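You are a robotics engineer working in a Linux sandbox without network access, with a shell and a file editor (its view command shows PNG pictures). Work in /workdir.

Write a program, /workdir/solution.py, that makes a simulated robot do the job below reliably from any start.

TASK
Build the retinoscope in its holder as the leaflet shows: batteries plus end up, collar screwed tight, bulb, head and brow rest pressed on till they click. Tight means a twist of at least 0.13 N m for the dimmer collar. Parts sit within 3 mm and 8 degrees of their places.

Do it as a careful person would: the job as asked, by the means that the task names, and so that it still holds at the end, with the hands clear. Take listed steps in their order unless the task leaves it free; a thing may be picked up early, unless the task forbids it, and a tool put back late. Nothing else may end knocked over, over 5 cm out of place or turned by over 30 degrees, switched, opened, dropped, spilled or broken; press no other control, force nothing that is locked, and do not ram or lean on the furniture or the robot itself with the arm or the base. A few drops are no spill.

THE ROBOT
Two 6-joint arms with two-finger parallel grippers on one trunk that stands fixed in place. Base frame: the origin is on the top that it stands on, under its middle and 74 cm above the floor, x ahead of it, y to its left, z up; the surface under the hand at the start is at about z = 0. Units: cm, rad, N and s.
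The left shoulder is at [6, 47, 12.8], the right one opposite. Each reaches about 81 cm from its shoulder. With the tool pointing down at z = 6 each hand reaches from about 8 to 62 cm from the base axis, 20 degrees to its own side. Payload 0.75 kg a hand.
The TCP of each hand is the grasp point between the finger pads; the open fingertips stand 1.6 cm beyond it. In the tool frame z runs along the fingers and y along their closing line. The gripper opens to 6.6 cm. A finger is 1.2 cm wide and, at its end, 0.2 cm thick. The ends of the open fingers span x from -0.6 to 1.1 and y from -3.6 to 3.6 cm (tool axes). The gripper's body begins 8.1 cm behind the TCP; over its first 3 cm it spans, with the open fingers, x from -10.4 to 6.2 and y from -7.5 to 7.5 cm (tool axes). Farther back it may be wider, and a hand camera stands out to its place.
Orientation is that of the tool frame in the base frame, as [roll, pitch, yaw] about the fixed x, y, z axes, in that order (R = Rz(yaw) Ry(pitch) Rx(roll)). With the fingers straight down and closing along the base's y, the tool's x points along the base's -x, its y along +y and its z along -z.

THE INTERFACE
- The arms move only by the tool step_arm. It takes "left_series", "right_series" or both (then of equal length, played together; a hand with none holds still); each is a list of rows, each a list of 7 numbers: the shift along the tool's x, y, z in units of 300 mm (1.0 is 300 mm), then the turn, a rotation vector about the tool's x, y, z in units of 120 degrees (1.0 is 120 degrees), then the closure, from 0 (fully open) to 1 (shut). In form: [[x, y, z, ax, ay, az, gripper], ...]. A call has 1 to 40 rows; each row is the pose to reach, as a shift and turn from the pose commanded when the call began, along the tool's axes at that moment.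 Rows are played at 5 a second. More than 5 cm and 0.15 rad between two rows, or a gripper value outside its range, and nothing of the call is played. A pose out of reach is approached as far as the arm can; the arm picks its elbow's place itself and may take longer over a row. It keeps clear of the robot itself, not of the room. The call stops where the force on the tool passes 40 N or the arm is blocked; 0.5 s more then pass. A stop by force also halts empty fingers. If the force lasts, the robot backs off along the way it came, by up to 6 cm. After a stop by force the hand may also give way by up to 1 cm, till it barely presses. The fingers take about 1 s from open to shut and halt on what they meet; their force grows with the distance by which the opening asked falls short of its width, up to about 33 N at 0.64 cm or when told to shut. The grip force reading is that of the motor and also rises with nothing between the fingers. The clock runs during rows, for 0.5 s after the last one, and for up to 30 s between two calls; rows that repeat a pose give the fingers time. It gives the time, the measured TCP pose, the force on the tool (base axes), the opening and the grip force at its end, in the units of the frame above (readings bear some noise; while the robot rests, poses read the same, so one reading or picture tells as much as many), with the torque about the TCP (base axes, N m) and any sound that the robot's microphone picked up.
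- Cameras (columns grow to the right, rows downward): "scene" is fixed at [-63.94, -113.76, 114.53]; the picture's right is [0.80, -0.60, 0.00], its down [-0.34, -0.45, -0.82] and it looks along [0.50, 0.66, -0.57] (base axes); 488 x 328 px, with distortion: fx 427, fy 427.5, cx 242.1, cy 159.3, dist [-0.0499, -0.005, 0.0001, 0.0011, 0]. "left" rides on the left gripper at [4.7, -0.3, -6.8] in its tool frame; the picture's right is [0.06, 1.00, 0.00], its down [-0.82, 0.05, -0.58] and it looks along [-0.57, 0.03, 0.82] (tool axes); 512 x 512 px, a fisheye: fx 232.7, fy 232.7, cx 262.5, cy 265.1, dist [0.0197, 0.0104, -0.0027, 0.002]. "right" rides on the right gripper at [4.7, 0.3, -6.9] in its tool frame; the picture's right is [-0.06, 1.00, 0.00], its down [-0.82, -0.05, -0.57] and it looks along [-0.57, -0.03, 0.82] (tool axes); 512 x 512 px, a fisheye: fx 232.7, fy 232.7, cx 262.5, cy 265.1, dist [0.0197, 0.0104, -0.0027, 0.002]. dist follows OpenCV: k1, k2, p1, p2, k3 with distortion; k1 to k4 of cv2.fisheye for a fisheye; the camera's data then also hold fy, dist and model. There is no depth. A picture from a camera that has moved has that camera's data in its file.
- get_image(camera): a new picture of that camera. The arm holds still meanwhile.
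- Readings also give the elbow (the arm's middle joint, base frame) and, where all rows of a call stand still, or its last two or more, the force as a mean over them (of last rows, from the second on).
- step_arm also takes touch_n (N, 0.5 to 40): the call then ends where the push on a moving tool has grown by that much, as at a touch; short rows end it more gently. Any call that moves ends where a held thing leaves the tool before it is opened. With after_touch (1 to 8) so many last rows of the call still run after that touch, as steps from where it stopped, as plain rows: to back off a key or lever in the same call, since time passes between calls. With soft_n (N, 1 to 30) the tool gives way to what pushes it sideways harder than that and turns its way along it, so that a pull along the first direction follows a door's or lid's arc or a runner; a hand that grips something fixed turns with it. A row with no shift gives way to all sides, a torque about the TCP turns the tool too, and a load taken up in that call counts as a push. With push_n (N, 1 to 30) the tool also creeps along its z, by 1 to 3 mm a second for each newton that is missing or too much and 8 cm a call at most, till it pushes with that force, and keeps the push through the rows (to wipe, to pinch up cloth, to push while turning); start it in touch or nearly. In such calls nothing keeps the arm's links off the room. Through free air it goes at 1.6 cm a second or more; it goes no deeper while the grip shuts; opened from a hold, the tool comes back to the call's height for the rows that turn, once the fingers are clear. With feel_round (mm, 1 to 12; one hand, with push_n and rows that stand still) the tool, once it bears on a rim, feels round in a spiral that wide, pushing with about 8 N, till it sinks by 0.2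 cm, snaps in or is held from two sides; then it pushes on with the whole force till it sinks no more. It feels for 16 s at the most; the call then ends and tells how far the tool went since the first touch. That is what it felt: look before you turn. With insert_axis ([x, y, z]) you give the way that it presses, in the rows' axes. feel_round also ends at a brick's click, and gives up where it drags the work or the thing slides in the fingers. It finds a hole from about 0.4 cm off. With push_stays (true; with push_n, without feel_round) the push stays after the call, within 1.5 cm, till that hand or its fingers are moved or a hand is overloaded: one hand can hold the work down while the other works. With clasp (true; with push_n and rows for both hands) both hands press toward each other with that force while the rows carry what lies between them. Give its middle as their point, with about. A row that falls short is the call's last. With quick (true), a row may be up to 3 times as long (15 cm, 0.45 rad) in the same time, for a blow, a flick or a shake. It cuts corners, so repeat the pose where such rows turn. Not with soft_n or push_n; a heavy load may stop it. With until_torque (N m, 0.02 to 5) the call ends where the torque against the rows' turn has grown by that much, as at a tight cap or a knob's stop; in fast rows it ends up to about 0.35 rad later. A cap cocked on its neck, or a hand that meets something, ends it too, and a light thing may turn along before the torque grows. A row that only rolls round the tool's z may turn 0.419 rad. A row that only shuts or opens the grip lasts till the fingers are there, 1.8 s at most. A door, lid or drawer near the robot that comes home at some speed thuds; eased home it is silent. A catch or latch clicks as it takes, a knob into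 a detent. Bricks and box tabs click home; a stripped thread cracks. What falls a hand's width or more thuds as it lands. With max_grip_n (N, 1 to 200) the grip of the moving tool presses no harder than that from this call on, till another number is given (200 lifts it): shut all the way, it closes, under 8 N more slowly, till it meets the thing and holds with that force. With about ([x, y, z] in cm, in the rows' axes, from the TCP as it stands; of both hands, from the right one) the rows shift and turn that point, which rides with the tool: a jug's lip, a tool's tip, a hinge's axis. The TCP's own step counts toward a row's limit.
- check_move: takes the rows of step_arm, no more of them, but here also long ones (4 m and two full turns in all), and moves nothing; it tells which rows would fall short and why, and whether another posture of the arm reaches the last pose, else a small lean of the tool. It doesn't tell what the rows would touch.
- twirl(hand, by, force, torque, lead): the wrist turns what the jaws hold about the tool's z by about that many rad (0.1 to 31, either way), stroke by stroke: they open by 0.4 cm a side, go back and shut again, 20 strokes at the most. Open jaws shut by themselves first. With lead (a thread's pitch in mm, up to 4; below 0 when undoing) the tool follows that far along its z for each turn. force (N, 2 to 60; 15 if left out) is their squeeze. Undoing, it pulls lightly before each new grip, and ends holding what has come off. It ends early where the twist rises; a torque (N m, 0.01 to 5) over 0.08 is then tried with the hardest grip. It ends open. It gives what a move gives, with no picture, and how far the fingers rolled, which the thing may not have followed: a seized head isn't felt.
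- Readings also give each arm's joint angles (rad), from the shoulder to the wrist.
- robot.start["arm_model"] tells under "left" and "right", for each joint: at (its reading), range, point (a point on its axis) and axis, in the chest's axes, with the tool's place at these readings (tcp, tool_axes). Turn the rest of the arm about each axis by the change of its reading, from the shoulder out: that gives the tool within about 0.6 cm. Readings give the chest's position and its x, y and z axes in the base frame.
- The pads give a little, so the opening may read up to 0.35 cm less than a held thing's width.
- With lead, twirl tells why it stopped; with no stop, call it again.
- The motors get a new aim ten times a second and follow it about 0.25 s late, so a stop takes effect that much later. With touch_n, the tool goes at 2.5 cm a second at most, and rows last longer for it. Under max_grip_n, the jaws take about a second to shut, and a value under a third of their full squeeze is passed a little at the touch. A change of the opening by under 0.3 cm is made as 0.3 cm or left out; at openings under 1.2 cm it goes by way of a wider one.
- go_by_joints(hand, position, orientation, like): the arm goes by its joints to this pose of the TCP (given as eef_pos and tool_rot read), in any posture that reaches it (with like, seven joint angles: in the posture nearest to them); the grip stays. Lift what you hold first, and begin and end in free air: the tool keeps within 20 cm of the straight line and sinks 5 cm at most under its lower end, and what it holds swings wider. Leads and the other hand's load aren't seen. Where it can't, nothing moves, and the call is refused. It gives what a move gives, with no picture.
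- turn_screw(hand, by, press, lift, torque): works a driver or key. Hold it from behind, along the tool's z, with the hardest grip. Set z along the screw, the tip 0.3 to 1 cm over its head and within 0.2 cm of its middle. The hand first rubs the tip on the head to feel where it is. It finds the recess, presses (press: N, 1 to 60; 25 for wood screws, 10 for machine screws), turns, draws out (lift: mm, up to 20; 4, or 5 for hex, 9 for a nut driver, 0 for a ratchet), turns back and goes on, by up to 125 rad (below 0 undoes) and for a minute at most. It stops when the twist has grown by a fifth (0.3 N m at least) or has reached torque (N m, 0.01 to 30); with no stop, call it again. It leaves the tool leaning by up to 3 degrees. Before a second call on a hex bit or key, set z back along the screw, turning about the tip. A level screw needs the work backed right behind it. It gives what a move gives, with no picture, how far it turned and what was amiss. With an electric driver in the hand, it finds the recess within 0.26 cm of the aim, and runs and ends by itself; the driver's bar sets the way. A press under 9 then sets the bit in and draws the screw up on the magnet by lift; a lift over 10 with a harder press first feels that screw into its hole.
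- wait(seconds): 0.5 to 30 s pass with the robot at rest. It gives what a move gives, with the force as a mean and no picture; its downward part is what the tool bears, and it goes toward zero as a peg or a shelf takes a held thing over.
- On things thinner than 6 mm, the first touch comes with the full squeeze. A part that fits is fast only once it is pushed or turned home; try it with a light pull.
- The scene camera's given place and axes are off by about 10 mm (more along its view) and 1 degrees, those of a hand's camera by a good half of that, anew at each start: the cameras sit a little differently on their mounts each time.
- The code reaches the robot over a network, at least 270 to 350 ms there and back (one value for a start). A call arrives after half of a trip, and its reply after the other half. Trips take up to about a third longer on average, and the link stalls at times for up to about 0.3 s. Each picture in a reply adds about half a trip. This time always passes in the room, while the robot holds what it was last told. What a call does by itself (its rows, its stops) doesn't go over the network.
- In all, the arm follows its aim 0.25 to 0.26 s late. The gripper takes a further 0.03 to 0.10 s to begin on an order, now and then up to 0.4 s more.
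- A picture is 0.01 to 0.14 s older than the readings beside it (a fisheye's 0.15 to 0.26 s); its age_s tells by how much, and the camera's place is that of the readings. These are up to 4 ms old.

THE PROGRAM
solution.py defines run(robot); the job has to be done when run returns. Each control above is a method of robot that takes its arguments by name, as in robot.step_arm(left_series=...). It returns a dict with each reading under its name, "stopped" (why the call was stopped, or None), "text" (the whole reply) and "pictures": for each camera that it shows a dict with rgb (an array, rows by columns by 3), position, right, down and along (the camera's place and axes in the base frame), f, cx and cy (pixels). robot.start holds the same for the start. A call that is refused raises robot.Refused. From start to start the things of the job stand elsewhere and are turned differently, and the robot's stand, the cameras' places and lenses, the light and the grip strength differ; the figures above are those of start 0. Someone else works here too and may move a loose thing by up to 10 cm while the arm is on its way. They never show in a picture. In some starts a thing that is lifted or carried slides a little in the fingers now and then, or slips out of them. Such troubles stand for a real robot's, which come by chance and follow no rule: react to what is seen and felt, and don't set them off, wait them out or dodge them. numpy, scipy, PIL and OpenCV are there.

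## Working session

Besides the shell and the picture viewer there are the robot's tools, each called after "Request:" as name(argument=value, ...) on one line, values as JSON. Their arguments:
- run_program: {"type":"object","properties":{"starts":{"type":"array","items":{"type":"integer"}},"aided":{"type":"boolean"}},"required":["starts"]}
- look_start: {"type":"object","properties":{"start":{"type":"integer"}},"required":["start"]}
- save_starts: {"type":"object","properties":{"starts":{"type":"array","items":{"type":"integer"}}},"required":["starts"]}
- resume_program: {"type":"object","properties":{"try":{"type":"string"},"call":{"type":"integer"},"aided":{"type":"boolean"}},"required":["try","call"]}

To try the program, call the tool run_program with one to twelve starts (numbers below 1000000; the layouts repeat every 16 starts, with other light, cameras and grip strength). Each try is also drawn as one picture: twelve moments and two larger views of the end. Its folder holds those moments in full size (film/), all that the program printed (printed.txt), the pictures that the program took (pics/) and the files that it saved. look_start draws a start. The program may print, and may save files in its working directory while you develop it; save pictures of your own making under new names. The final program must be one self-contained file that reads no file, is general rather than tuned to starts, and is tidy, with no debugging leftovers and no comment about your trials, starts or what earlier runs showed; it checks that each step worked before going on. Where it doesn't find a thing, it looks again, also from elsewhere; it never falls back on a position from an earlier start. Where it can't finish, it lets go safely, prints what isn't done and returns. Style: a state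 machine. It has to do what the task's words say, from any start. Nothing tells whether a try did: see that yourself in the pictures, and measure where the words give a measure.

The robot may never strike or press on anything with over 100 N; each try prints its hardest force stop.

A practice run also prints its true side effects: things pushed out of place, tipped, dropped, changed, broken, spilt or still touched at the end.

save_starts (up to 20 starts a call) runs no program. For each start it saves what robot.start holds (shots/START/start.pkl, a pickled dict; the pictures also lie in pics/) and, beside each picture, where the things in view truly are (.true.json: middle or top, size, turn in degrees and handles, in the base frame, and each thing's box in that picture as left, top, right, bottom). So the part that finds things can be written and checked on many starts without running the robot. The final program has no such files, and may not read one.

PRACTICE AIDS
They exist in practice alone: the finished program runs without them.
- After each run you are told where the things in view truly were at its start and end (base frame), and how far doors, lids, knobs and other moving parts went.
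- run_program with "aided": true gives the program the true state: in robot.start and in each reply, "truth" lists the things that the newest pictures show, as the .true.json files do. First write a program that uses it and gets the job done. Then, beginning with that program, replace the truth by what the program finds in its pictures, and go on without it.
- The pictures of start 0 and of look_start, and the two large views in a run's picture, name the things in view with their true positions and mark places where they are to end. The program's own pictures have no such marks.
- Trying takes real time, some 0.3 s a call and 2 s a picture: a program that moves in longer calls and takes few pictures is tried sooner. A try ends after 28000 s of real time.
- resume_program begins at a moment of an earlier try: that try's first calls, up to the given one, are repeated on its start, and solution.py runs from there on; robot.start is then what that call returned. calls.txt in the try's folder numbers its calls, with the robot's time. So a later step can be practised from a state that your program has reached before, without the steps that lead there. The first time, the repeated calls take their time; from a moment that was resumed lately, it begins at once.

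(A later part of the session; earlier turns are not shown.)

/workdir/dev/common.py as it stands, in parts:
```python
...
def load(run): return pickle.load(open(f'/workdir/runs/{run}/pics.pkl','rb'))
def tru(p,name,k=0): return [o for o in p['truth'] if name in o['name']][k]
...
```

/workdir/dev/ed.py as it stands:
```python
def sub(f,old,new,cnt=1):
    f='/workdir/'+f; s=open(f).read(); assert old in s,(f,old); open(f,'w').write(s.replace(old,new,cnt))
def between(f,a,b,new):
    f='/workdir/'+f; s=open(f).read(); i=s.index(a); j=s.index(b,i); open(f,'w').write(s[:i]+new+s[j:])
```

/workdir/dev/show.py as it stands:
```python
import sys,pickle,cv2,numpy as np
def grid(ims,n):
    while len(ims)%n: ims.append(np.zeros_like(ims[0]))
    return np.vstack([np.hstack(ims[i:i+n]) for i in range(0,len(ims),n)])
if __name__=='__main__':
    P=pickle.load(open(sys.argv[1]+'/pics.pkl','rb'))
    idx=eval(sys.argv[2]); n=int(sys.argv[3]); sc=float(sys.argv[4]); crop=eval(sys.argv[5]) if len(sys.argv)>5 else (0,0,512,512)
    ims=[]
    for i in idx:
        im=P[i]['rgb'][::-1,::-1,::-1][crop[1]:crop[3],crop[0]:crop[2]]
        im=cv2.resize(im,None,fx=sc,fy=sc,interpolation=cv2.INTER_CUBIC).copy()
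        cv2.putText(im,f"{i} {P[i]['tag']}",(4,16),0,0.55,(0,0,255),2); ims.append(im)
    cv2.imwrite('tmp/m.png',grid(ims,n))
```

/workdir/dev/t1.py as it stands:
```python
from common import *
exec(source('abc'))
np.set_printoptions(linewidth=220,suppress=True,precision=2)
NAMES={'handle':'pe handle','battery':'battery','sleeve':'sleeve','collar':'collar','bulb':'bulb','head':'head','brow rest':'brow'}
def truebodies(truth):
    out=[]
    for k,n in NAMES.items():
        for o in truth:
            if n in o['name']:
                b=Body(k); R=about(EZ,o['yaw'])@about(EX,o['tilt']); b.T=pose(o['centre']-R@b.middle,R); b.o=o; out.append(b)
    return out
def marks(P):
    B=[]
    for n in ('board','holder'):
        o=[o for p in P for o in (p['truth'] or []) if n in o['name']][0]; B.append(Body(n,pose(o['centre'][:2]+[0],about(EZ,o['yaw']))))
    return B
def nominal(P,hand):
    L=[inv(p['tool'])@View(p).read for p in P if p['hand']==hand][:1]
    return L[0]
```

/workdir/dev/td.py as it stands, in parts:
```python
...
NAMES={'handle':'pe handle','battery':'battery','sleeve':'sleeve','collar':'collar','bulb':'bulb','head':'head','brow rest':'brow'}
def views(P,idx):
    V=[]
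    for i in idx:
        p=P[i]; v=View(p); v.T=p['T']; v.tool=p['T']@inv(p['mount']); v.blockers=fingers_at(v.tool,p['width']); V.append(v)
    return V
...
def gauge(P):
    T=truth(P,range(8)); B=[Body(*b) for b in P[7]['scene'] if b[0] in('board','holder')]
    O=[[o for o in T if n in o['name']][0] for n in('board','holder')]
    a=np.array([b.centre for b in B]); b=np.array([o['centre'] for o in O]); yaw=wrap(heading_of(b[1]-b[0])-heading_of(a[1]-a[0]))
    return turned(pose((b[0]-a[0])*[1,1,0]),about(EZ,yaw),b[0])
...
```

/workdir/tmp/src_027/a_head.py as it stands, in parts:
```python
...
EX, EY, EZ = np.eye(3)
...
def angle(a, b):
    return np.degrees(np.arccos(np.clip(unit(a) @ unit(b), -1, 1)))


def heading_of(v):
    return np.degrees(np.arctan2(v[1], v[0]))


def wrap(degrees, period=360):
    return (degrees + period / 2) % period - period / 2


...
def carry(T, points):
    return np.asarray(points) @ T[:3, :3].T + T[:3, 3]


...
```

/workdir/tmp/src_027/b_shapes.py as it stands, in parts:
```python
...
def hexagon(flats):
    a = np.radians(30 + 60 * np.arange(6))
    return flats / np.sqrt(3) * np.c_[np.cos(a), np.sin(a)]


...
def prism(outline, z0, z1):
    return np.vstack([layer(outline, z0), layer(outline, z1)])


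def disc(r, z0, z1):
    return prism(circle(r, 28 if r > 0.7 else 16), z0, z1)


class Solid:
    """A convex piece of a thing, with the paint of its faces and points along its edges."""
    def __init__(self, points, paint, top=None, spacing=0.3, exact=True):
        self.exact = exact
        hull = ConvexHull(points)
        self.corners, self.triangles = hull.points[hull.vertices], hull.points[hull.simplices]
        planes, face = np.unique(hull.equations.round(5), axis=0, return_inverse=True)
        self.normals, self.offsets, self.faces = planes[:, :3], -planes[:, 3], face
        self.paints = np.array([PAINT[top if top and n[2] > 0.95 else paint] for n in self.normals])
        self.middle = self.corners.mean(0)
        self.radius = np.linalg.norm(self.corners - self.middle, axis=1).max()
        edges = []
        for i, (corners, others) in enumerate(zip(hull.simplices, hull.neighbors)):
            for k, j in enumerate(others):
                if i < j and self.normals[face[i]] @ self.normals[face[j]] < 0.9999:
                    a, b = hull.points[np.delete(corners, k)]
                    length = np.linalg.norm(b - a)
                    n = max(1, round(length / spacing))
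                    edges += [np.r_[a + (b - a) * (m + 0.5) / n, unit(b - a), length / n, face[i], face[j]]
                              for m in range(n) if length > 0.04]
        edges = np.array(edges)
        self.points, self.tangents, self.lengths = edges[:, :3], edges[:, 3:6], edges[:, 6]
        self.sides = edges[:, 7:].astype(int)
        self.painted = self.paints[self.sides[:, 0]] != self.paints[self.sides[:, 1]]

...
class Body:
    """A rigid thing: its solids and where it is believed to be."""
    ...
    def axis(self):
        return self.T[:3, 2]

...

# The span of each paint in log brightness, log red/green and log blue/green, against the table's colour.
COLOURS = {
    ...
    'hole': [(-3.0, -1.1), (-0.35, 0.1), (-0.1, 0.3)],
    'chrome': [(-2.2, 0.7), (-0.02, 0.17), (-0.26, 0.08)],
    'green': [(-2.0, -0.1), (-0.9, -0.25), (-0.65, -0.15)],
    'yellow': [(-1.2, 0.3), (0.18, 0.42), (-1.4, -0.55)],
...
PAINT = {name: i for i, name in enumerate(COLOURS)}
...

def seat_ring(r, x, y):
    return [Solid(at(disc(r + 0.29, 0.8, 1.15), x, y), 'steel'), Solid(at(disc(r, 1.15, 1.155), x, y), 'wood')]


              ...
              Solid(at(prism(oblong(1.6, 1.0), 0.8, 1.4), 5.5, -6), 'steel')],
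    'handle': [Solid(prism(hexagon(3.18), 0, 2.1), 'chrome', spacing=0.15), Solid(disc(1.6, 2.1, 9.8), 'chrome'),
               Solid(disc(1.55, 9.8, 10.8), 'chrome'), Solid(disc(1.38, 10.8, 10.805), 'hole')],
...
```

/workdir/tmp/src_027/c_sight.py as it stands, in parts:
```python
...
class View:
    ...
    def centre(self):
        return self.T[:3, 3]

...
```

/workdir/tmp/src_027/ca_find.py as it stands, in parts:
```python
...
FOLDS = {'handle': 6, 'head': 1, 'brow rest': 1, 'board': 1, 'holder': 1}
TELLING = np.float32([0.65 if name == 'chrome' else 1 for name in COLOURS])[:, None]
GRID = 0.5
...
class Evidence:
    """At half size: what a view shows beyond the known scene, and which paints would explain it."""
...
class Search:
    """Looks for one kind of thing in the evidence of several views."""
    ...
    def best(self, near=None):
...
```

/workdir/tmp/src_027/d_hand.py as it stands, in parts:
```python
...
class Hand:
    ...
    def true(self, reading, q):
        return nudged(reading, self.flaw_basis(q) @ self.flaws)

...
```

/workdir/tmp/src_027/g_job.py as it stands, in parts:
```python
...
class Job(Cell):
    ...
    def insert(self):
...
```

```bash
cd /workdir && cat dev/view.py dev/zoom.py dev/common.py dev/cal.py dev/td.py; python3 dev/zoom.py 027_start6 "20 21 30 31 8 9" handle 8 400 3
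```

```text
"""view.py RUN idx [half] [size] [ncols] [before]: pictures with the believed scene drawn in"""
from common import *
exec(source('abc'))
P=load(sys.argv[1]); idx=eval(sys.argv[2]); a=sys.argv[3:]+['']*5; half=int(a[0] or 150); size=int(a[1] or 400); n=int(a[2] or 4); ims=[]
for i in idx:
    p=P[i]; v=View(p); T,scene=p['before'] if a[3]=='b' else (p['T'],p['scene']); v.T=T; c=eval(a[4] or '(258,215)')
    im=overlay(v,[],c,half,size)
    if a[3]!='n': wire(im,v,[Body(k,T) for k,T in scene if k not in('mast','leaflet','board') and v.faces(Body(k,T))],c,half,size)
    cv2.putText(im,f"{i} {p['tag']}",(4,14),0,0.5,(0,0,255),1,cv2.LINE_AA); ims.append(im)
cv2.imwrite('tmp/m.png',grid(ims,min(n,len(ims))))
"""zoom.py RUN 'idx' 'point or kind' halfcm size ncols: upright crops round a world point"""
from common import *
exec(source('abc'))
P=load(sys.argv[1]); ims=[]; half=float(sys.argv[4]); size=int(sys.argv[5])
for i in eval(sys.argv[2]):
    p=P[i]; v=View(p); v.T=p['T']; a=sys.argv[3]
    c=np.array(eval(a),float) if a[0] in '[(' else [Body(k,T).centre for k,T in p['scene'] if k==a][0]
    z=c-v.centre; d=np.linalg.norm(z); z/=d; x=unit(np.cross(z,EZ)); y=np.cross(z,x)
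    g=np.linspace(-half,half,size); X=c+g[None,:,None]*x+g[:,None,None]*y
    im=v.sample(p['rgb'],v.project(X))[:,:,::-1]; im=(255*(im/255.)**0.75).astype(np.uint8).copy()
    cv2.putText(im,f"{i} h{heading_of(z):.0f} d{d:.0f}",(4,14),0,0.45,(0,0,255),1,cv2.LINE_AA); ims.append(im)
cv2.imwrite('tmp/m.png',grid(ims,min(int(sys.argv[6]),len(ims))))
import glob,pickle,sys,time,os
sys.path.insert(0,'/workdir/dev')
from show import grid
def source(parts='abc'):
    return ''.join(open(f).read() for f in sorted(glob.glob('/workdir/src/*.py')) if os.path.basename(f)[0] in parts)
def load(run): return pickle.load(open(f'/workdir/runs/{run}/pics.pkl','rb'))
def tru(p,name,k=0): return [o for o in p['truth'] if name in o['name']][k]
def overlay(view,groups,centre=None,half=256,size=512,rgb=None,found=False):
    import numpy as np,cv2
    c=np.array([255.5,255.5]) if centre is None else np.array(centre); s=size/(2*half)
    M=np.array([[-s,0,s*c[0]+size/2],[0,-s,s*c[1]+size/2]])
    im=cv2.warpAffine(np.clip(view.rgb,0,255).astype(np.uint8)[:,:,::-1].copy(),M,(size,size),flags=cv2.INTER_CUBIC)
    for g in groups:
        if g.view is view:
            X=g.points@g.body.T[:3,:3].T+g.body.T[:3,3]
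            for i,p in enumerate(view.project(X)):
                q=M@np.r_[p,1]; t=1 if g.trust is None else g.trust[i]
                cv2.circle(im,(int(q[0]*16),int(q[1]*16)),20,(0,255,0) if t>0.3 else (0,0,255),-1,cv2.LINE_AA,4)
    return im
def wire(im,view,bodies,centre=None,half=256,size=512,col=(0,255,255)):
    import numpy as np,cv2
    c=np.array([255.5,255.5]) if centre is None else np.array(centre); s=size/(2*half)
    M=np.array([[-s,0,s*c[0]+size/2],[0,-s,s*c[1]+size/2]])
    for b in bodies:
        eye=(view.T[:3,3]-b.T[:3,3])@b.T[:3,:3]
        for so in b.solids:
            for p in view.project(so.points[so.outline(eye)]@b.T[:3,:3].T+b.T[:3,3]):
                q=M@np.r_[p,1]; cv2.circle(im,(int(q[0]*16),int(q[1]*16)),12,col,-1,cv2.LINE_AA,4)
    return im
"""calibrate the views of a dataset run (truth-seeded); cache poses in tmp/cal_RUN.pkl"""
from t1 import *
exec(source('d'))
def hands_for(run):
    class F: start=pickle.load(open(f'/workdir/shots/{int(run.split("start")[1])%16}/start.pkl','rb'))
    return {n:Hand(F,n) for n in ('left','right')}
def alltruth(P):
    T={}
    for p in P:
        for o in p['truth'] or []: T[o['name'],tuple(o['centre'])]=o
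    return list(T.values())
def calibrate(run):
    P=load(run); H=hands_for(run); B=marks(P); parts=truebodies(alltruth(P)); V=[]
    for n,h in H.items():
        S=[p for p in P if p['hand']==n]; h.nominal=h.mount=nominal(P,n)
        ok=[p for p in S if p['width']>1][:5]; h.mount=find_mount(ok,[p['width'] for p in ok],h.nominal)
        for p in S:
            if p['tag'] in('start','half') or p['width']<1: continue
            h.q,h.width=p['q'],p['width']; v=h.view(p); v.p=p; V.append(v)
    bel={n:Belief(h.doubt) for n,h in H.items()}
    for v in V: bel[v.hand.name].link([v]+v.blockers,v.tool[:3,3],v.basis)
    fit(V[::max(1,len(V)//12)],B,B+parts,list(bel.values()),(30,22,14,8,4))
    G=fit(V,B,B+parts,list(bel.values())+[loose([v]+v.blockers,0.04,0.1) for v in V]+[loose([b],(0.04,0.04,1e-3),(1e-2,1e-2,0.4)) for b in B],(4,3,2))
    sup=[support([g for g in G if g.view is v])[1] for v in V]; print(run,np.min(sup).round(2),np.median(sup).round(2))
    pickle.dump(dict(views=[([i for i,p in enumerate(P) if p is v.p][0],v.T,v.hand.mount,q) for v,q in zip(V,sup)],marks=[b.T for b in B]),open(f'/workdir/tmp/cal_{run}.pkl','wb'))
def calibrated(run):
    P=load(run); D=pickle.load(open(f'/workdir/tmp/cal_{run}.pkl','rb')); V=[]
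    for i,T,M,q in D['views']:
        if q>0.33:
            v=View(P[i]); v.T=T; v.p=P[i]; v.i=i; v.blockers=fingers_at(T@inv(M),P[i]['width']); V.append(v)
    return V,[Body(k,T) for k,T in zip(('board','holder'),D['marks'])],truebodies(alltruth(P))
RUNS=[f'005_start{n}' for n in (0,1,2,4,5,6,7,8,9,11,12,13)]+[f'009_start{n}' for n in (3,10,14,15)]
if __name__=='__main__':
    for r in (sys.argv[1:] or RUNS): calibrate(r)
"""td.py s|i [kind] N..: offline detector test on recorded survey (s) / inspection (i) views"""
from common import *
exec(source('abcdef'))
np.set_printoptions(linewidth=200,suppress=True,precision=2)
NAMES={'handle':'pe handle','battery':'battery','sleeve':'sleeve','collar':'collar','bulb':'bulb','head':'head','brow rest':'brow'}
def views(P,idx):
    V=[]
    for i in idx:
        p=P[i]; v=View(p); v.T=p['T']; v.tool=p['T']@inv(p['mount']); v.blockers=fingers_at(v.tool,p['width']); V.append(v)
    return V
def truth(P,idx):
    T={}
    for i in idx:
        for o in P[i]['truth'] or []: T[o['name'],tuple(o['centre'])]=o
    return list(T.values())
def gauge(P):
    T=truth(P,range(8)); B=[Body(*b) for b in P[7]['scene'] if b[0] in('board','holder')]
    O=[[o for o in T if n in o['name']][0] for n in('board','holder')]
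    a=np.array([b.centre for b in B]); b=np.array([o['centre'] for o in O]); yaw=wrap(heading_of(b[1]-b[0])-heading_of(a[1]-a[0]))
    return turned(pose((b[0]-a[0])*[1,1,0]),about(EZ,yaw),b[0])
def check(b,T,G,fine=True):
    O=[o for o in T if NAMES[b.kind] in o['name']]
    if not O: return ' %s?'%b.kind
    c=carry(G,b.centre); o=min(O,key=lambda o:np.linalg.norm(c-o['centre'])); d=np.linalg.norm(c-o['centre']); t=angle(b.axis,EZ)
    dt=min(abs(t-o['tilt']),abs(180-t-o['tilt'])) if b.kind=='sleeve' else abs(t-o['tilt']); dy=wrap(heading_of((G@b.T)[:3,0])-o['yaw'],360/FOLDS.get(b.kind,1e9))
    bad=d>0.3 or dt>4 or abs(dy)>4 and abs(b.T[2,0])<0.5 and (b.kind!='handle' or t<20) or b.share<0.28 if fine else d>1.0 or b.share<0.25
    return ' %s d%.1f t%d/%d dy%d (%.2f %.2f) |'%(b.kind,d,t,o['tilt'],dy,b.share,b.fill) if bad else ''
def runs(args): return [g[5:] for a in args for g in (sorted(glob.glob('runs/02[123]_start'+a)) if a.isdigit() else ['runs/'+a])]
if __name__=='__main__':
  kinds=[a for a in sys.argv[2:] if a in NAMES]
  for run in runs([a for a in sys.argv[2:] if a not in NAMES]):
    P=load(run); G=gauge(P); t=time.time(); out=''; LAY=[]
    if sys.argv[1]=='s':
        c=Cell.__new__(Cell); B=[Body(*b) for b in P[7]['scene']]; c.fixtures=B[:2]; c.board,c.holder=B[2:4]; c.stack=[]
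        c.find_parts(views(P,range(8)),['battery']+list(CONSPICUOUS)); out=''.join(check(b,truth(P,range(8)),G,False) for b in c.loose)+' n=%d'%len(c.loose)
    else:
        for i in range(9,len(P),2):
            if 'target' not in P[i]: continue
            B=[Body(*b) for b in P[i]['scene']]; b=B.pop(P[i]['target'])
            if kinds and b.kind not in kinds: continue
            V=views(P,[i-1,i]); b=Search(b.kind,[Evidence(v,B) for v in V],B).best(b.centre)
            if b.kind=='brow rest': find_tab(b,V,B)
            LAY.append(b); out+=check(b,truth(P,[i-1,i]),G)
    print(run[4:],'%.0fs'%(time.time()-t),out,flush=True)Traceback (most recent call last):
  File "/workdir/dev/zoom.py", line 5, in <module>
    for i in eval(sys.argv[2]):
             ~~~~^^^^^^^^^^^^^
  File "<string>", line 1
    20 21 30 31 8 9
       ^^
SyntaxError: invalid syntax
```

```bash
cd /workdir && python3 dev/zoom.py 027_start6 "20,21,30,31,8,9" handle 8 400 3
```

```text
(no output)
```

View /workdir/tmp/m.png

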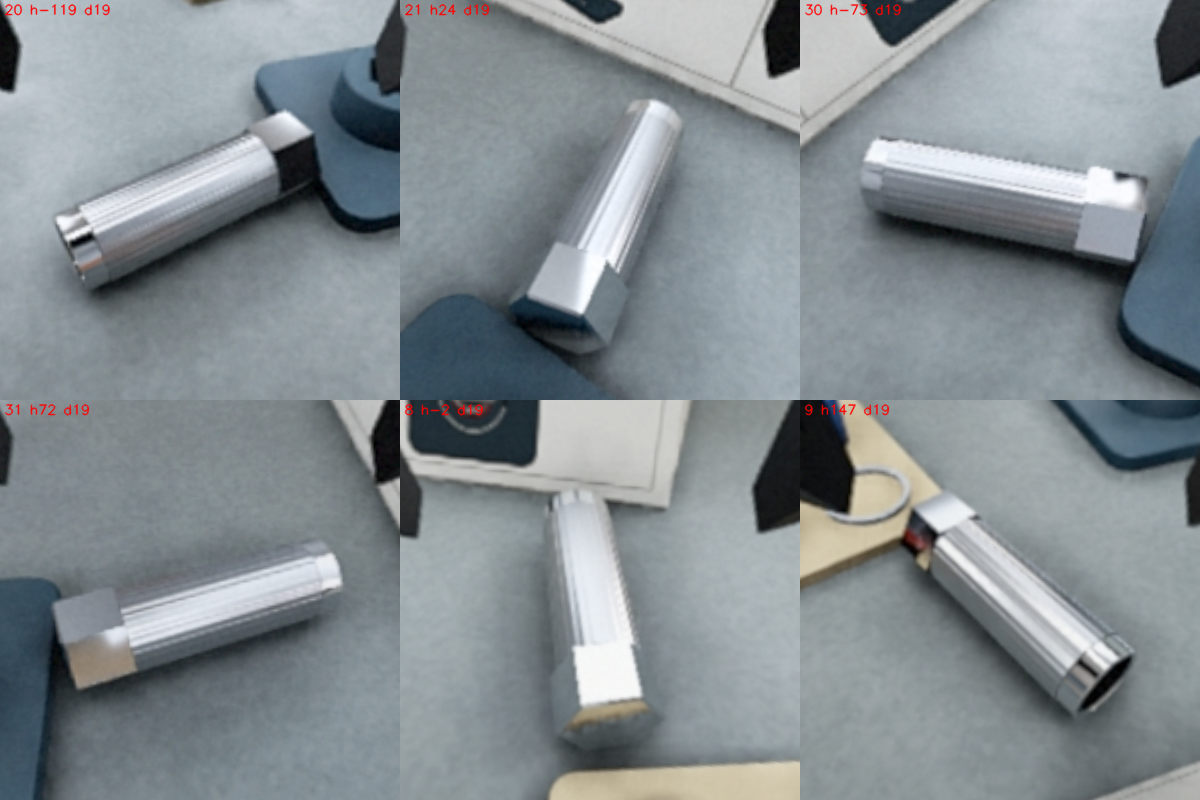

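```bash
cd /workdir && export OMP_NUM_THREADS=1 OPENBLAS_NUM_THREADS=1 && cat > dev/ti.py <<'E'
"""ti.py RUN kind i j ..: replay an inspection and list the tried poses"""
from td import *
P=load(sys.argv[1]); kind=sys.argv[2]
for i in map(int,sys.argv[3:]):
    B=[Body(*b) for b in P[i]['scene']]; b=B.pop(P[i]['target']); V=views(P,[i-1,i]); S=Search(kind,[Evidence(v,B) for v in V],B); r=S.best(b.centre)
    o=tru(P[i],NAMES[kind]); print(i,'truth',o['centre'],o['yaw'],o['tilt'])
    for t in sorted(S.tried,key=lambda t:-t.merit)[:5]: print('   ',t.centre.round(2),t.axis.round(2),'found %.0f share %.2f fill %.2f merit %.1f'%(t.found,t.share,t.fill,t.merit))
E
cd /workdir && python3 dev/ti.py 027_start6 handle 9 21 31
```

```text
9 truth [30.1, -6.8, 1.6] 84.0 90
    [29.76 -6.56  1.61] [ 0.99  0.12 -0.  ] found 54 share 0.36 fill 0.18 merit 46.8
    [30.24 -6.5   1.62] [ 0.99  0.12 -0.  ] found 40 share 0.27 fill 0.16 merit 34.0
    [29.63 -6.68  1.58] [-1.   -0.05 -0.  ] found 37 share 0.24 fill 0.17 merit 29.1
    [29.66 -6.82  1.59] [-1.   -0.02 -0.  ] found 39 share 0.25 fill 0.16 merit 28.6
    [29.18 -6.68  1.11] [ 1.   -0.01  0.02] found 32 share 0.22 fill 0.16 merit 27.7
21 truth [33.1, 11.6, 1.6] -88.0 90
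    [32.2  12.25  1.85] [-0.97 -0.23 -0.09] found 39 share 0.25 fill 0.09 merit 21.9
    [32.37 12.18  1.73] [0.97 0.22 0.08] found 39 share 0.26 fill 0.07 merit 21.0
    [35.9  12.84  1.44] [0.99 0.11 0.02] found 31 share 0.33 fill 0.05 merit 15.1
    [35.85 12.85  1.48] [-0.99 -0.1  -0.04] found 31 share 0.28 fill -0.01 merit 7.9
    [19.07 10.96  6.45] [-0.  0. -1.] found 1 share 0.05 fill 0.00 merit 0.7
31 truth [33.1, 11.6, 1.6] -88.0 90
    [32.61 12.3   1.77] [ 1.    0.04 -0.01] found 49 share 0.35 fill 0.04 merit 24.7
    [32.58 12.3   1.77] [ 1.    0.04 -0.01] found 48 share 0.34 fill 0.04 merit 24.1
    [32.61 12.53  1.37] [ 0.98  0.18 -0.02] found 35 share 0.25 fill 0.08 merit 23.8
    [32.54 12.31  1.78] [-1.   -0.05  0.  ] found 45 share 0.32 fill 0.03 merit 20.1
    [32.55 12.28  1.77] [-1.   -0.04  0.01] found 43 share 0.30 fill 0.02 merit 19.2
```

```bash
cd /workdir && python3 - <<'E'
import json
for n in range(16):
    T=json.load(open(f'shots/{n}/pics/000_scene.true.json'))
    T=T if isinstance(T,list) else T.get('things',T)
    if n==0: print([o['name'] for o in T])
    for o in T:
        if 'leaf' in o['name']: print(n,{k:v for k,v in o.items() if k not in('name','box')})
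E
python3 dev/view.py 027_start6 "21,30,25,14" 256 500 2 a "(255,255)"
```

```text
['handle holder', 'retinoscope handle', 'battery', 'battery', 'focusing sleeve', 'dimmer collar', 'retinoscope bulb', 'retinoscope head', 'brow rest', 'orange t-shirt', 'retinoscope board', 'retinoscope leaflet']
0 {'centre': [51.5, -7.3, 13.3], 'size': [42.0, 19.3, 26.5], 'yaw': -85.0, 'tilt': 0, 'foot_top_z': [0.0, 26.5]}
1 {'centre': [56.5, -2.0, 13.3], 'size': [42.0, 19.3, 26.5], 'yaw': -77.0, 'tilt': 0, 'foot_top_z': [0.0, 26.5]}
3 {'centre': [54.1, -5.3, 13.3], 'size': [42.0, 19.3, 26.5], 'yaw': -86.0, 'tilt': 0, 'foot_top_z': [0.0, 26.5]}
5 {'centre': [52.2, -3.5, 13.3], 'size': [42.0, 19.3, 26.5], 'yaw': -108.0, 'tilt': 0, 'foot_top_z': [0.0, 26.5]}
6 {'centre': [52.3, 6.7, 13.3], 'size': [42.0, 19.3, 26.5], 'yaw': -105.0, 'tilt': 0, 'foot_top_z': [0.0, 26.5]}
7 {'centre': [53.3, -5.5, 13.3], 'size': [42.0, 19.3, 26.5], 'yaw': -74.0, 'tilt': 0, 'foot_top_z': [0.0, 26.5]}
9 {'centre': [55.4, -6.3, 13.3], 'size': [42.0, 19.3, 26.5], 'yaw': -75.0, 'tilt': 0, 'foot_top_z': [0.0, 26.5]}
10 {'centre': [50.5, 6.2, 13.3], 'size': [42.0, 19.3, 26.5], 'yaw': -108.0, 'tilt': 0, 'foot_top_z': [0.0, 26.5]}
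11 {'centre': [52.8, -2.5, 13.3], 'size': [42.0, 19.3, 26.5], 'yaw': -81.0, 'tilt': 0, 'foot_top_z': [0.0, 26.5]}
```

View /workdir/tmp/m.png

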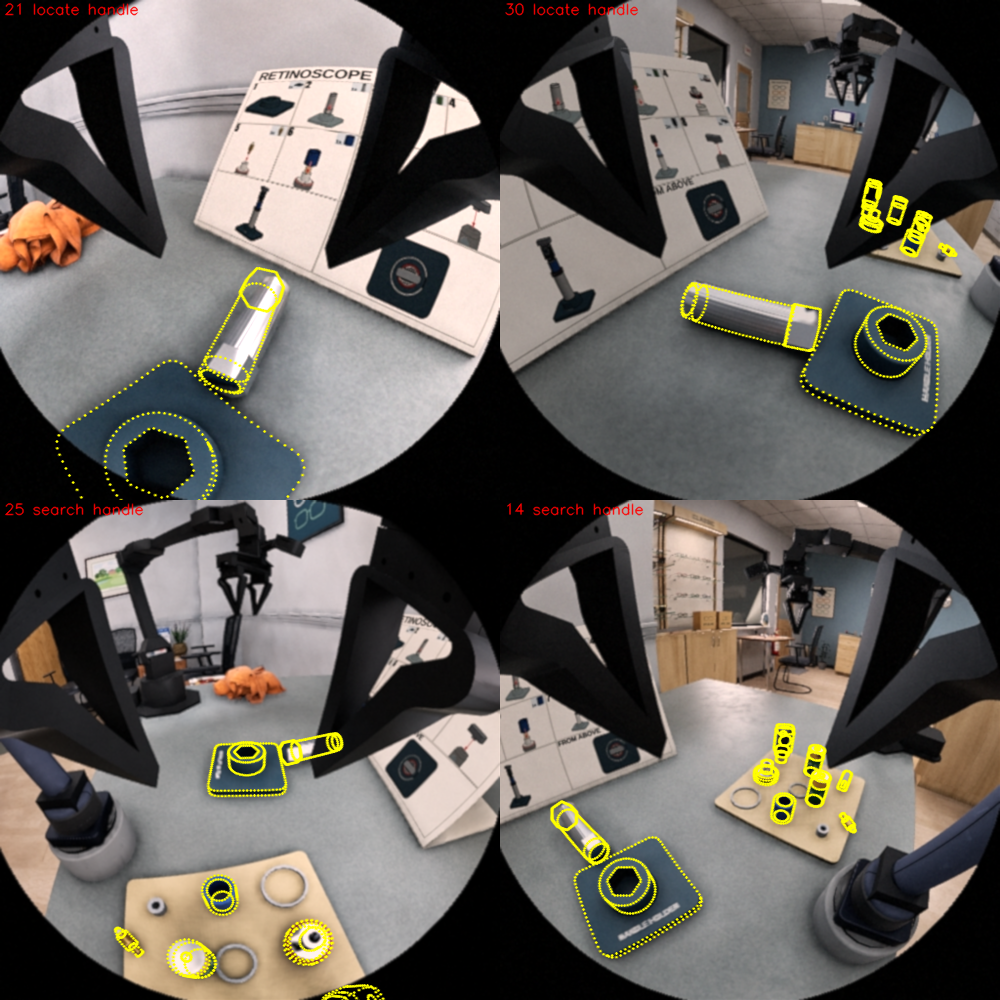

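```bash
cd /workdir && for s in 2 3 14 0; do echo "--- $s"; awk '/^== insert bulb/,/^== locate sleeve/' runs/027_start$s/printed.txt | grep -v "#[0-9]* [lr] arm" | cut -c1-130; grep "leg" runs/027_start$s/printed.txt | tr '\n' ';' | cut -c1-10 >/dev/null; done; echo; awk '/^== insert bulb/,/^== locate sleeve/' runs/027_start5/printed.txt | grep -v "#[0-9]* [lr] arm" | cut -c1-130
```

```text
--- 2
== insert bulb t698 call 293
     approach [0.01 -0.02 0.16] 0.3
     glide [0.02 0.03 0.06] 0.4 F[0 -2 5]
     glide [0.06 -0.13 0.26] 0.4 F[1 -7 13]
     mv 0.04/0.4 sup 4 0.22 bulb [20.6 8.7 14.7] y76 t1 /y10 t1 err [0.18 0.07 -0.11]
     mv 0.29/1.3 sup 33 0.42 collar [20.6 8.8 12.5] y75 t1 /y-11 t1 err [0.16 0.11 -0.10]
     height 13.18 rise -0.12
     bear [20.57 8.72 13.02] F[0 -1 16] M[-0.06 -0.08 -0.03] w1.07
      ~716  heard: snap
     bear [20.54 8.77 12.99] F[2 -5 25] M[0.28 0.16 0.07] w1.07
      ~718  heard: pop
== check bulb t726 call 308
  mounted 0.33 z13.08 aside 0.04 bulb [20.3 8.8 14.8] y76 t1 /y10 t0 err [-0.00 -0.02 0.01]
== locate sleeve t737 call 313
--- 3
== insert bulb t688 call 292
     approach [-0.08 0.04 -0.15] 0.3
     glide [-0.05 -0.04 0.17] 0.6 F[1 -1 6]
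     wiggle [-0.06 0.02 13.17] F4 w1.03
     mv 0.25/7.9 sup 9 0.44 bulb [15.0 0.7 14.8] y-39 t8 /y-129 t1 err [-0.19 -0.16 0.03]
     mv 0.10/0.5 sup 31 0.33 collar [15.3 1.0 12.6] y-116 t0 /y-155 t0 err [0.09 0.09 0.05]
     height 13.19 rise 0.03
     bear [15.00 0.55 13.21] F[-3 1 11] M[-0.17 0.03 0.37] w1.03
      ~716  heard: snap
     bear [15.13 0.70 13.04] F[-2 -2 17] M[-0.29 0.02 0.38] w1.03
== check bulb t725 call 312
  mounted 0.41 z12.96 aside 0.08 bulb [15.3 1.0 14.6] y-40 t1 /y-128 t0 err [-0.00 0.09 -0.09]
== locate sleeve t738 call 317
--- 14
== insert bulb t763 call 303
     approach [0.09 -0.04 0.10] 0.3
     glide [-0.08 -0.08 -0.17] 0.5 F[-2 -4 2]
     mv 0.05/0.5 sup 8 0.46 bulb [21.7 7.8 14.7] y-144 t0 /y167 t1 err [-0.01 0.13 -0.23]
     mv 0.08/0.4 sup 9 0.41 collar [21.7 7.8 12.6] y-22 t0 /y5 t0 err [0.08 0.07 0.01]
     height 13.16 rise -0.01
     bear [21.61 7.87 12.93] F[-3 -3 8] M[0.01 -0.08 -0.16] w1.04
     bear [21.61 7.88 12.91] F[-0 0 15] M[0.12 0.00 -0.11] w1.04
     bear [21.64 7.87 12.88] F[4 5 20] M[0.44 0.49 0.11] w1.04
      ~793  heard: snap
     bear [21.64 7.84 12.58] F[1 3 27] M[0.26 0.06 -0.12] w1.04
== check bulb t803 call 324
  mounted 0.40 z12.98 aside 0.07 bulb [21.7 7.9 14.7] y-144 t1 /y170 t0 err [0.04 0.08 0.03]
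== locate sleeve t823 call 330
--- 0
== insert bulb t1804 call 643
     approach [-0.03 -0.07 0.40] 0.5
     glide [0.04 0.23 0.59] 0.7 F[-1 -1 8]
     wiggle [0.03 -0.12 13.13] F1 w1.05
     mv 0.07/0.2 sup 6 0.28 bulb [18.7 5.6 14.7] y99 t1 /y-158 t0 err [0.03 0.08 -0.06]
     mv 0.03/0.2 sup 32 0.37 collar [18.7 5.6 12.6] y67 t0 /y-167 t0 err [-0.01 0.08 0.01]
     height 13.12 rise -0.01
     bear [18.80 5.71 13.06] F[1 -6 10] M[-0.04 -0.13 -0.02] w1.05
     bear [18.78 5.73 13.04] F[-1 7 19] M[-0.11 -0.13 -0.17] w1.05
      ~1826  heard: snap
     bear [18.71 5.63 12.88] F[1 4 23] M[0.08 -0.40 0.12] w1.05
== check bulb t1836 call 659
  mounted 0.38 z12.98 aside 0.10 bulb [18.7 5.8 14.6] y99 t0 /y-158 t0 err [0.04 0.10 -0.05]
== locate sleeve t1854 call 665

== insert bulb t641 call 269
     approach [-0.14 0.02 -0.01] 0.2
     glide [-0.02 -0.05 0.12] 0.2 F[-1 -1 3]
     glide [-0.02 0.01 0.39] 0.6 F[2 2 6]
     mv 0.18/0.4 sup 9 0.37 bulb [19.6 7.2 14.7] y-149 t0 /y-71 t0 err [-0.01 0.14 -0.04]
     mv 0.13/0.6 sup 29 0.32 collar [19.6 7.2 12.6] y-106 t1 /y-96 t0 err [-0.02 0.10 -0.01]
     height 13.16 rise -0.03
     bear [19.50 7.17 13.19] F[1 0 13] M[0.02 0.00 0.15] w1.06
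     bear [19.50 7.16 13.18] F[-0 -0 19] M[0.26 0.25 -0.04] w1.06
     bear [19.52 6.96 12.94] F[-5 -4 23] M[0.32 0.16 -0.23] w1.06
     bear [19.54 6.86 12.57] F[2 2 29] M[0.12 0.04 0.38] w1.06
== check bulb t698 call 301
  mounted 0.28 z13.17 aside 0.14 bulb [19.6 7.2 14.8] y-149 t1 /y-101 t0 err [0.04 0.12 0.04]
== press bulb t717 call 307
     mv 0.13/0.3 sup 2 0.13 bulb [19.6 7.1 14.7] y-149 t0 /y-101 t0 err [0.08 0.03 -0.11]
     mv 0.12/0.3 sup 25 0.36 collar [19.6 7.1 12.5] y-106 t0 /y-95 t0 err [0.07 0.02 -0.08]
     height 13.17 rise -0.10
     approach [0.00 0.03 0.37] 0.5
     glide [-0.10 0.06 0.20] 0.5 F[0 -2 4]
     glide [0.00 -0.09 0.47] 0.7 F[1 -1 10]
     bear [19.64 7.02 15.46] F[-1 4 13] M[-0.20 -0.15 0.00] w0.61
     bear [19.65 7.03 15.45] F[2 -5 25] M[0.39 0.03 -0.03] w0.61
     bear [19.64 7.04 15.44] F[1 -4 29] M[0.41 -0.09 0.00] w0.61
      ~755  heard: snap
     bear [19.60 7.04 15.34] F[0 -0 33] M[0.15 -0.19 -0.04] w0.61
== check bulb t761 call 330
  mounted 0.31 z13.05 aside 0.02 bulb [19.6 7.1 14.7] y-150 t0 /y-99 t0 err [0.01 0.10 0.06]
== locate sleeve t774 call 335
```

```bash
cd /workdir && ls runs/027_start3 && cat > dev/yaws.py <<'E'
"""yaws.py RUN: true yaw of the stacked things from the screwing on"""
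from common import *
for d in sorted(glob.glob('runs/%s_start*'%sys.argv[1])):
    P=load(d[5:]); last=None; out=[]; on=False; cur={}
    for p in P:
        on|=p['tag'].startswith('screw')
        for o in p['truth'] or []:
            for k,n in (('ho','holder'),('ha','pe handle'),('co','collar'),('he','head'),('br','brow')):
                if n in o['name'] and (k=='ho' or o['centre'][2]>5.5) and o['tilt']<10: cur[k]=o['yaw']
        t=' '.join('%s%d'%kv for kv in cur.items())
        if on and t!=last: out.append(p['tag'][:3]+'.'+p['tag'].split()[1][:2]+':'+' '.join('%s%d'%kv for kv in cur.items() if last is None or '%s%d'%kv not in last.split())); last=t
    print(d[9:],' | '.join(out))
E
python3 dev/yaws.py 027; for s in 2 3 14 0 5; do awk '/^== screw/,/^== locate bulb/' runs/027_start$s/printed.txt | grep roll | awk '{printf "%s ", ($2>1? "|"$2$7 : substr($7,2))}'; echo; done; grep -h "battery light\|sticks" runs/027_start*/printed.txt | tr '\n' ';'
```

```text
calls.txt
film
film.png
pics
pics.pkl
printed.txt
solution.py
start0 scr.co:ho9 ha72 co-167 | loc.bu:ha64 co-168 | ins.bu:ha66 co-167 | che.bu:ha67 co-166 | ins.sl:ha68 co-165 | car.he:he9 | ins.he:he15 | che.he:he14 | car.br:br8 | ins.br:ha65 co-168 he11
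start14 scr.co:ho95 ha-84 co8 | loc.bu:ha-89 co5 | che.bu:ha-87 co7 | ins.sl:ha-84 co10 | che.sl:ha-85 | car.he:he-89 | car.he:he95 | ins.he:co9 | che.he:co10 | car.br:br-90 | car.br:br95 | che.br:ha-84 | che.br:ha-85
start2 scr.co:ho75 ha-46 co-21 | loc.bu:ha-49 co-12 | ins.bu:co-11 | che.bu:ha-47 co-10 | che.sl:co-9 | car.he:he77 | ins.he:ha-46 | che.he:co-8 | car.br:br78 | ins.br:ha-45 co-7 he78 br77 | che.br:br78
start3 scr.co:ho-160 ha80 co-167 | loc.bu:ha76 co-156 | ins.bu:ha77 co-155 | che.bu:ha79 co-154 | car.he:he-90 | car.he:he-160 | che.he:ha80 co-152 | che.he:he-159 | car.br:br-90 | car.br:br-160 | ins.br:he-160 br-159 | che.br:ha81 he-159 | che.br:br-160
start5 scr.co:ho119 ha-60 co-98 | loc.bu:ha-65 co-96 | che.bu:ha-64 co-95 | che.bu:ha-61 co-92 | car.he:he121 | che.he:he124 | car.br:br14 | car.br:br123 | ins.br:he125 br124
start6 
|3.40M-0.01 |3.40M0.04 |3.40M0.01 |3.40M0.05 |3.40M0.03 |3.40M-0.07 0.08 0.01 0.04 0.08 0.09 0.22 0.27 
|3.40M0.06 |3.40M0.03 |3.40M0.04 |3.40M0.03 |3.40M0.04 |3.40M-0.04 -0.02 -0.03 -0.02 0.01 0.09 0.16 0.20 0.22 0.21 0.22 0.25 0.19 0.23 0.29 
|3.40M0.10 |3.40M0.04 |3.40M0.07 |3.40M0.10 |3.40M0.04 |3.40M-0.04 0.01 0.00 0.02 0.23 0.18 0.24 0.25 0.23 0.21 0.25 0.27 
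|3.40M0.03 |3.40M0.05 |3.40M0.01 |3.40M0.03 |3.40M0.10 |3.40M0.00 -0.02 0.05 0.09 0.18 0.17 0.25 0.19 0.25 0.24 0.28 
|3.40M0.01 |3.40M0.02 |3.40M0.06 |3.40M0.01 |3.40M0.05 |3.40M-0.03 0.00 -0.04 0.09 0.16 0.14 0.18 0.14 0.19 0.20 0.20 0.22 0.17 0.29 
  sticks out -0.54;  battery light [14 16] False;  sticks out 0.23;  battery light [180 227] True;  sticks out -0.62;  battery light [12 26] False;  sticks out 0.01;  battery light [207 127] True;  sticks out -0.54;  battery light [18 24] False;  sticks out 0.02;  battery light [208 130] True;  sticks out -0.68;  battery light [26 11] False;  sticks out 0.07;  battery light [216 223] True;  sticks out -0.53;  battery light [21 14] False;  sticks out -0.02;  battery light [131 220] True;
```

```bash
cd /workdir && export OMP_NUM_THREADS=1 OPENBLAS_NUM_THREADS=1 && cat > dev/mkcases.py <<'E'
"""collect inspection pairs of one kind into tmp/cases_KIND.pkl"""
from td import *
kind=sys.argv[1]; out=[]
for d in sorted(glob.glob('runs/0[2-9][0-9]_start*')):
    if int(d[5:8])<21 or not os.path.exists(d+'/pics.pkl'): continue
    P=load(d[5:])
    if len(P)<10 or not P[7].get('truth') or 'scene' not in P[7]: continue
    try: G=gauge(P)
    except Exception as e: print(d,e); continue
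    i=9
    while i<len(P):
        p=P[i]; ok=p.get('target') is not None and p['scene'][p['target']][0]==kind and P[i-1].get('target')==p['target'] and p['tag']==P[i-1]['tag'] and p['tag'].split()[0] not in('search','pick','carry','insert','check','press','screw')
        O=[o for q in P[i-1:i+1] for o in q['truth'] or [] if NAMES[kind] in o['name']]
        if ok and O: out.append(dict(name='%s:%d'%(d[5:].replace('start',''),i),P=P[i-1:i+1],G=G,o=O[-1])); i+=1
        i+=1
pickle.dump(out,open('tmp/cases_%s.pkl'%kind,'wb')); print(len(out),[(c['name'],c['o']['tilt']) for c in out])
E
python3 dev/mkcases.py handle
```

```text
57 [('021_16:19', 88), ('021_17:19', 0), ('022_2:19', 0), ('022_3:19', 0), ('022_4:19', 0), ('022_5:19', 0), ('022_6:19', 90), ('022_7:19', 80), ('022_8:19', 90), ('023_10:19', 0), ('023_11:19', 0), ('023_12:19', 0), ('023_13:19', 0), ('023_14:19', 0), ('023_15:19', 0), ('023_9:19', 0), ('024_10:9', 0), ('024_2:9', 0), ('024_3:9', 0), ('024_3:38', 0), ('024_3:48', 0), ('024_3:89', 0), ('024_6:9', 90), ('025_10:9', 0), ('025_2:9', 0), ('025_3:9', 0), ('025_6:9', 90), ('026_0:9', 88), ('026_14:9', 0), ('026_2:9', 0), ('026_3:9', 0), ('026_5:9', 0), ('026_6:9', 90), ('027_0:9', 88), ('027_0:27', 115), ('027_0:35', 115), ('027_0:45', 115), ('027_0:55', 115), ('027_0:64', 115), ('027_0:73', 115), ('027_0:83', 115), ('027_0:94', 86), ('027_0:115', 90), ('027_14:9', 0), ('027_14:19', 0), ('027_2:9', 0), ('027_3:9', 0), ('027_5:9', 0), ('027_6:9', 90), ('027_6:21', 90), ('027_6:31', 90), ('027_6:41', 90), ('027_6:51', 90), ('027_6:61', 90), ('027_6:79', 90), ('027_6:88', 90), ('027_6:116', 90)]
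```

```bash
cd /workdir && export OMP_NUM_THREADS=1 OPENBLAS_NUM_THREADS=1 && cat > dev/tha.py <<'E'
"""tha.py half(0/1) [l|s]: handle inspection test"""
from td import *
C=pickle.load(open('tmp/cases_handle.pkl','rb')); mode=sys.argv[2]
C=[c for c in C if (c['o']['tilt']>20)==(mode=='l')][int(sys.argv[1])::2]
for c in C:
    P=c['P']; B=[Body(*b) for b in P[1]['scene']]; b=B.pop(P[1]['target']); B=[x for x in B if x.kind!='leaflet' or 'noleaf' not in sys.argv]; V=views(P,[0,1]); S=Search('handle',[Evidence(v,B) for v in V],B); r=S.best(b.centre); o=c['o']
    e=carry(c['G'],r.centre)-o['centre']; al=e@r.axis; rival=max([t.merit for t in S.tried if t.axis@r.axis<-0.9]+[0])
    print('%-10s'%c['name'],'al%5.2f pe%.2f'%(al,np.linalg.norm(e-al*r.axis)),'t%d/%d'%(angle(r.axis,EZ),o['tilt']),'h%4d'%heading_of(r.axis) if mode=='l' else 'dy%3d'%wrap(heading_of((c['G']@r.T)[:3,0])-o['yaw'],60),'sh%.2f f%.2f m%d/%d'%(r.share,r.fill,r.merit,rival),flush=True)
E
cat > dev/two.sh <<'E'
#!/bin/bash
# two.sh script args: runs halves 0 and 1 in parallel, sorted output
export OMP_NUM_THREADS=1 OPENBLAS_NUM_THREADS=1; s=$1; shift
python3 dev/$s 0 "$@" > tmp/h0.txt 2>&1 & python3 dev/$s 1 "$@" > tmp/h1.txt 2>&1; wait; cat tmp/h0.txt tmp/h1.txt | sort -V
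E
time bash dev/two.sh tha.py l noleaf | paste - -; time bash dev/two.sh tha.py s | awk '{print $1,$(NF-3)~/dy/?$(NF-3):"dy"$(NF-3),$(NF-2)}' | tr '\n' '|'
```

```text
021_16:19  al-0.02 pe0.82 t86/88 h  60 sh0.25 f0.20 m32/32	022_6:19   al-0.71 pe18.94 t156/90 h -98 sh0.17 f0.05 m2/1
022_7:19   al 0.05 pe0.08 t80/80 h  88 sh0.41 f0.29 m61/37	022_8:19   al 0.03 pe0.14 t91/90 h  66 sh0.38 f0.16 m48/34
024_6:9    al-0.17 pe0.42 t90/90 h   5 sh0.36 f0.17 m43/36	025_6:9    al-0.04 pe0.21 t89/90 h   1 sh0.26 f0.16 m36/31
026_0:9    al 0.09 pe0.11 t88/88 h  73 sh0.44 f0.26 m68/48	026_6:9    al-0.03 pe0.09 t90/90 h   6 sh0.36 f0.16 m46/31
027_0:9    al 0.08 pe0.14 t88/88 h  72 sh0.39 f0.26 m61/43	027_0:27   al 0.11 pe0.42 t112/115 h-105 sh0.20 f0.35 m54/46
027_0:35   al 0.01 pe0.43 t107/115 h-107 sh0.29 f0.32 m51/50	027_0:45   al 0.30 pe0.67 t107/115 h-106 sh0.25 f0.33 m58/50
027_0:55   al 0.07 pe0.17 t115/115 h-114 sh0.38 f0.38 m71/59	027_0:64   al 0.06 pe0.19 t114/115 h-113 sh0.37 f0.35 m70/59
027_0:73   al 0.06 pe0.17 t114/115 h-114 sh0.38 f0.39 m73/57	027_0:83   al 0.08 pe0.16 t114/115 h-114 sh0.38 f0.37 m70/56
027_0:94   al-0.11 pe0.26 t89/86 h -80 sh0.31 f0.09 m26/15	027_0:115  al 0.06 pe0.01 t89/90 h-149 sh0.35 f0.24 m51/37
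027_6:9    al-0.13 pe0.36 t90/90 h   4 sh0.33 f0.17 m41/35	027_6:21   al-0.09 pe0.56 t91/90 h   0 sh0.33 f0.15 m34/28
027_6:31   al 0.17 pe0.51 t90/90 h   2 sh0.35 f0.11 m33/30	027_6:41   al 0.14 pe0.07 t89/90 h   2 sh0.32 f0.12 m41/30
027_6:51   al-0.04 pe0.35 t90/90 h   2 sh0.35 f0.12 m36/29	027_6:61   al 0.22 pe0.22 t90/90 h-175 sh0.31 f0.18 m36/34
027_6:79   al 0.04 pe0.06 t90/90 h   2 sh0.31 f0.14 m39/33	027_6:88   al 0.04 pe0.12 t90/90 h   2 sh0.34 f0.11 m40/30
027_6:116  al 0.05 pe0.06 t89/90 h   2 sh0.39 f0.16 m47/35	
021_17:19 dy-1 sh0.54|022_2:19 dy0 sh0.61|022_3:19 dy-17 sh0.18|022_4:19 dy0 sh0.59|022_5:19 dy0 sh0.61|023_9:19 dy0 sh0.62|023_10:19 dy0 sh0.56|023_11:19 dy1 sh0.62|023_12:19 dy0 sh0.56|023_13:19 dy0 sh0.59|023_14:19 dy0 sh0.59|023_15:19 dy0 sh0.61|024_2:9 dy0 sh0.59|024_3:9 dy1 sh0.54|024_3:38 dy-23 sh0.13|024_3:48 dy-18 sh0.25|024_3:89 dy-19 sh0.25|024_10:9 dy0 sh0.55|025_2:9 dy0 sh0.60|025_3:9 dy0 sh0.53|025_10:9 dy0 sh0.55|026_2:9 dy0 sh0.62|026_3:9 dy0 sh0.55|026_5:9 dy0 sh0.60|026_14:9 dy0 sh0.57|027_2:9 dy0 sh0.63|027_3:9 dy0 sh0.54|027_5:9 dy0 sh0.60|027_14:9 dy0 sh0.57|027_14:19 dy0 sh0.55|
real	0m16.632s
user	0m31.619s
sys	0m0.278s

real	0m11.941s
user	0m22.482s
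sys	0m0.349s
```

```bash
cd /workdir && export OMP_NUM_THREADS=1 OPENBLAS_NUM_THREADS=1 && python3 - <<'E'
import sys; sys.path.insert(0,'dev')
from ed import *
f='src/b_shapes.py'
sub(f,"""        self.paints = np.array([PAINT[top if top and n[2] > 0.95 else paint] for n in self.normals])
""","""        self.paints = np.array([PAINT[paint(n) if callable(paint) else top if top and n[2] > 0.95 else paint]
                                for n in self.normals])
""")
sub(f,"""    'chrome': [(-2.2, 0.7), (-0.02, 0.17), (-0.26, 0.08)],
""","""    **dict.fromkeys(METALS, [(-2.2, 0.7), (-0.02, 0.17), (-0.26, 0.08)]),
""")
sub(f,"""# The span of each paint""","""METALS = ('chrome', 'knurl', 'even facet', 'odd facet')
# The span of each paint""")
sub(f,"""def seat_ring(""","""def faceted(normal):
    \"\"\"Paints that differ from one mirroring face of a six-sided prism to the next.\"\"\"
    return 'chrome' if abs(normal[2]) > 0.5 else METALS[2 + round(heading_of(normal) / 60) % 2]


def seat_ring(""")
sub(f,"""Solid(prism(hexagon(3.18), 0, 2.1), 'chrome', spacing=0.15), Solid(disc(1.6, 2.1, 9.8), 'chrome'),""","""Solid(prism(hexagon(3.18), 0, 2.1), faceted, spacing=0.15), Solid(disc(1.6, 2.1, 9.8), 'knurl'),""")
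sub('src/ca_find.py',"0.65 if name == 'chrome' else 1","0.65 if name in METALS else 1")
E
bash dev/two.sh tha.py l noleaf | paste - -;  bash dev/two.sh tha.py s | awk '{print $1,$(NF-3)~/dy/?$(NF-3):"dy"$(NF-3),$(NF-2)}' | tr '\n' '|'
```

```text
021_16:19  al 0.08 pe0.73 t90/88 h  60 sh0.24 f0.19 m37/33	022_6:19   al-0.07 pe18.95 t157/90 h-103 sh0.18 f0.09 m5/1
022_7:19   al 0.08 pe0.07 t80/80 h  88 sh0.42 f0.29 m73/40	022_8:19   al 0.05 pe0.13 t91/90 h  66 sh0.40 f0.15 m61/35
024_6:9    al 0.00 pe0.09 t90/90 h   6 sh0.38 f0.17 m57/41	025_6:9    al 0.24 pe0.49 t84/90 h   1 sh0.29 f0.17 m47/37
026_0:9    al 0.11 pe0.13 t88/88 h  72 sh0.36 f0.25 m64/47	026_6:9    al 0.10 pe0.07 t90/90 h   6 sh0.40 f0.16 m63/34
027_0:9    al 0.11 pe0.10 t89/88 h  72 sh0.44 f0.26 m80/49	027_0:27   al 0.31 pe0.45 t111/115 h-105 sh0.20 f0.35 m52/50
027_0:35   al 0.60 pe0.72 t105/115 h-105 sh0.22 f0.33 m58/52	027_0:45   al 0.38 pe0.68 t107/115 h-105 sh0.25 f0.31 m61/51
027_0:55   al 0.12 pe0.16 t115/115 h-114 sh0.37 f0.38 m78/58	027_0:64   al 0.12 pe0.19 t115/115 h-113 sh0.32 f0.36 m73/53
027_0:73   al 0.27 pe0.39 t111/115 h-110 sh0.26 f0.36 m63/60	027_0:83   al 0.12 pe0.14 t115/115 h-114 sh0.32 f0.36 m69/59
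027_0:94   al-0.10 pe0.28 t89/86 h -77 sh0.25 f0.10 m24/20	027_0:115  al 0.11 pe0.01 t89/90 h-148 sh0.38 f0.22 m61/40
027_6:9    al 0.08 pe0.23 t90/90 h   4 sh0.30 f0.18 m48/34	027_6:21   al 0.07 pe0.24 t91/90 h   1 sh0.40 f0.16 m63/36
027_6:31   al 0.19 pe0.52 t89/90 h   4 sh0.34 f0.11 m39/27	027_6:41   al 0.16 pe0.25 t89/90 h   0 sh0.27 f0.11 m39/33
027_6:51   al 0.10 pe0.19 t89/90 h   5 sh0.30 f0.12 m42/33	027_6:61   al 0.08 pe0.14 t90/90 h   2 sh0.40 f0.15 m61/39
027_6:79   al 0.07 pe0.10 t90/90 h   2 sh0.37 f0.15 m56/33	027_6:88   al 0.10 pe0.15 t90/90 h   2 sh0.42 f0.12 m62/33
027_6:116  al 0.10 pe0.06 t89/90 h   2 sh0.43 f0.16 m63/37	
021_17:19 dy-1 sh0.50|022_2:19 dy0 sh0.56|022_3:19 dy-1 sh0.29|022_4:19 dy0 sh0.53|022_5:19 dy0 sh0.56|023_9:19 dy0 sh0.54|023_10:19 dy0 sh0.55|023_11:19 dy1 sh0.54|023_12:19 dy1 sh0.54|023_13:19 dy0 sh0.56|023_14:19 dy0 sh0.55|023_15:19 dy0 sh0.56|024_2:9 dy0 sh0.57|024_3:9 dy1 sh0.51|024_3:38 dy-26 sh0.12|024_3:48 dy-18 sh0.22|024_3:89 dy-19 sh0.21|024_10:9 dy0 sh0.53|025_2:9 dy0 sh0.53|025_3:9 dy0 sh0.49|025_10:9 dy0 sh0.51|026_2:9 dy0 sh0.55|026_3:9 dy0 sh0.51|026_5:9 dy0 sh0.58|026_14:9 dy0 sh0.52|027_2:9 dy0 sh0.58|027_3:9 dy0 sh0.51|027_5:9 dy0 sh0.55|027_14:9 dy0 sh0.54|027_14:19 dy0 sh0.55|
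```

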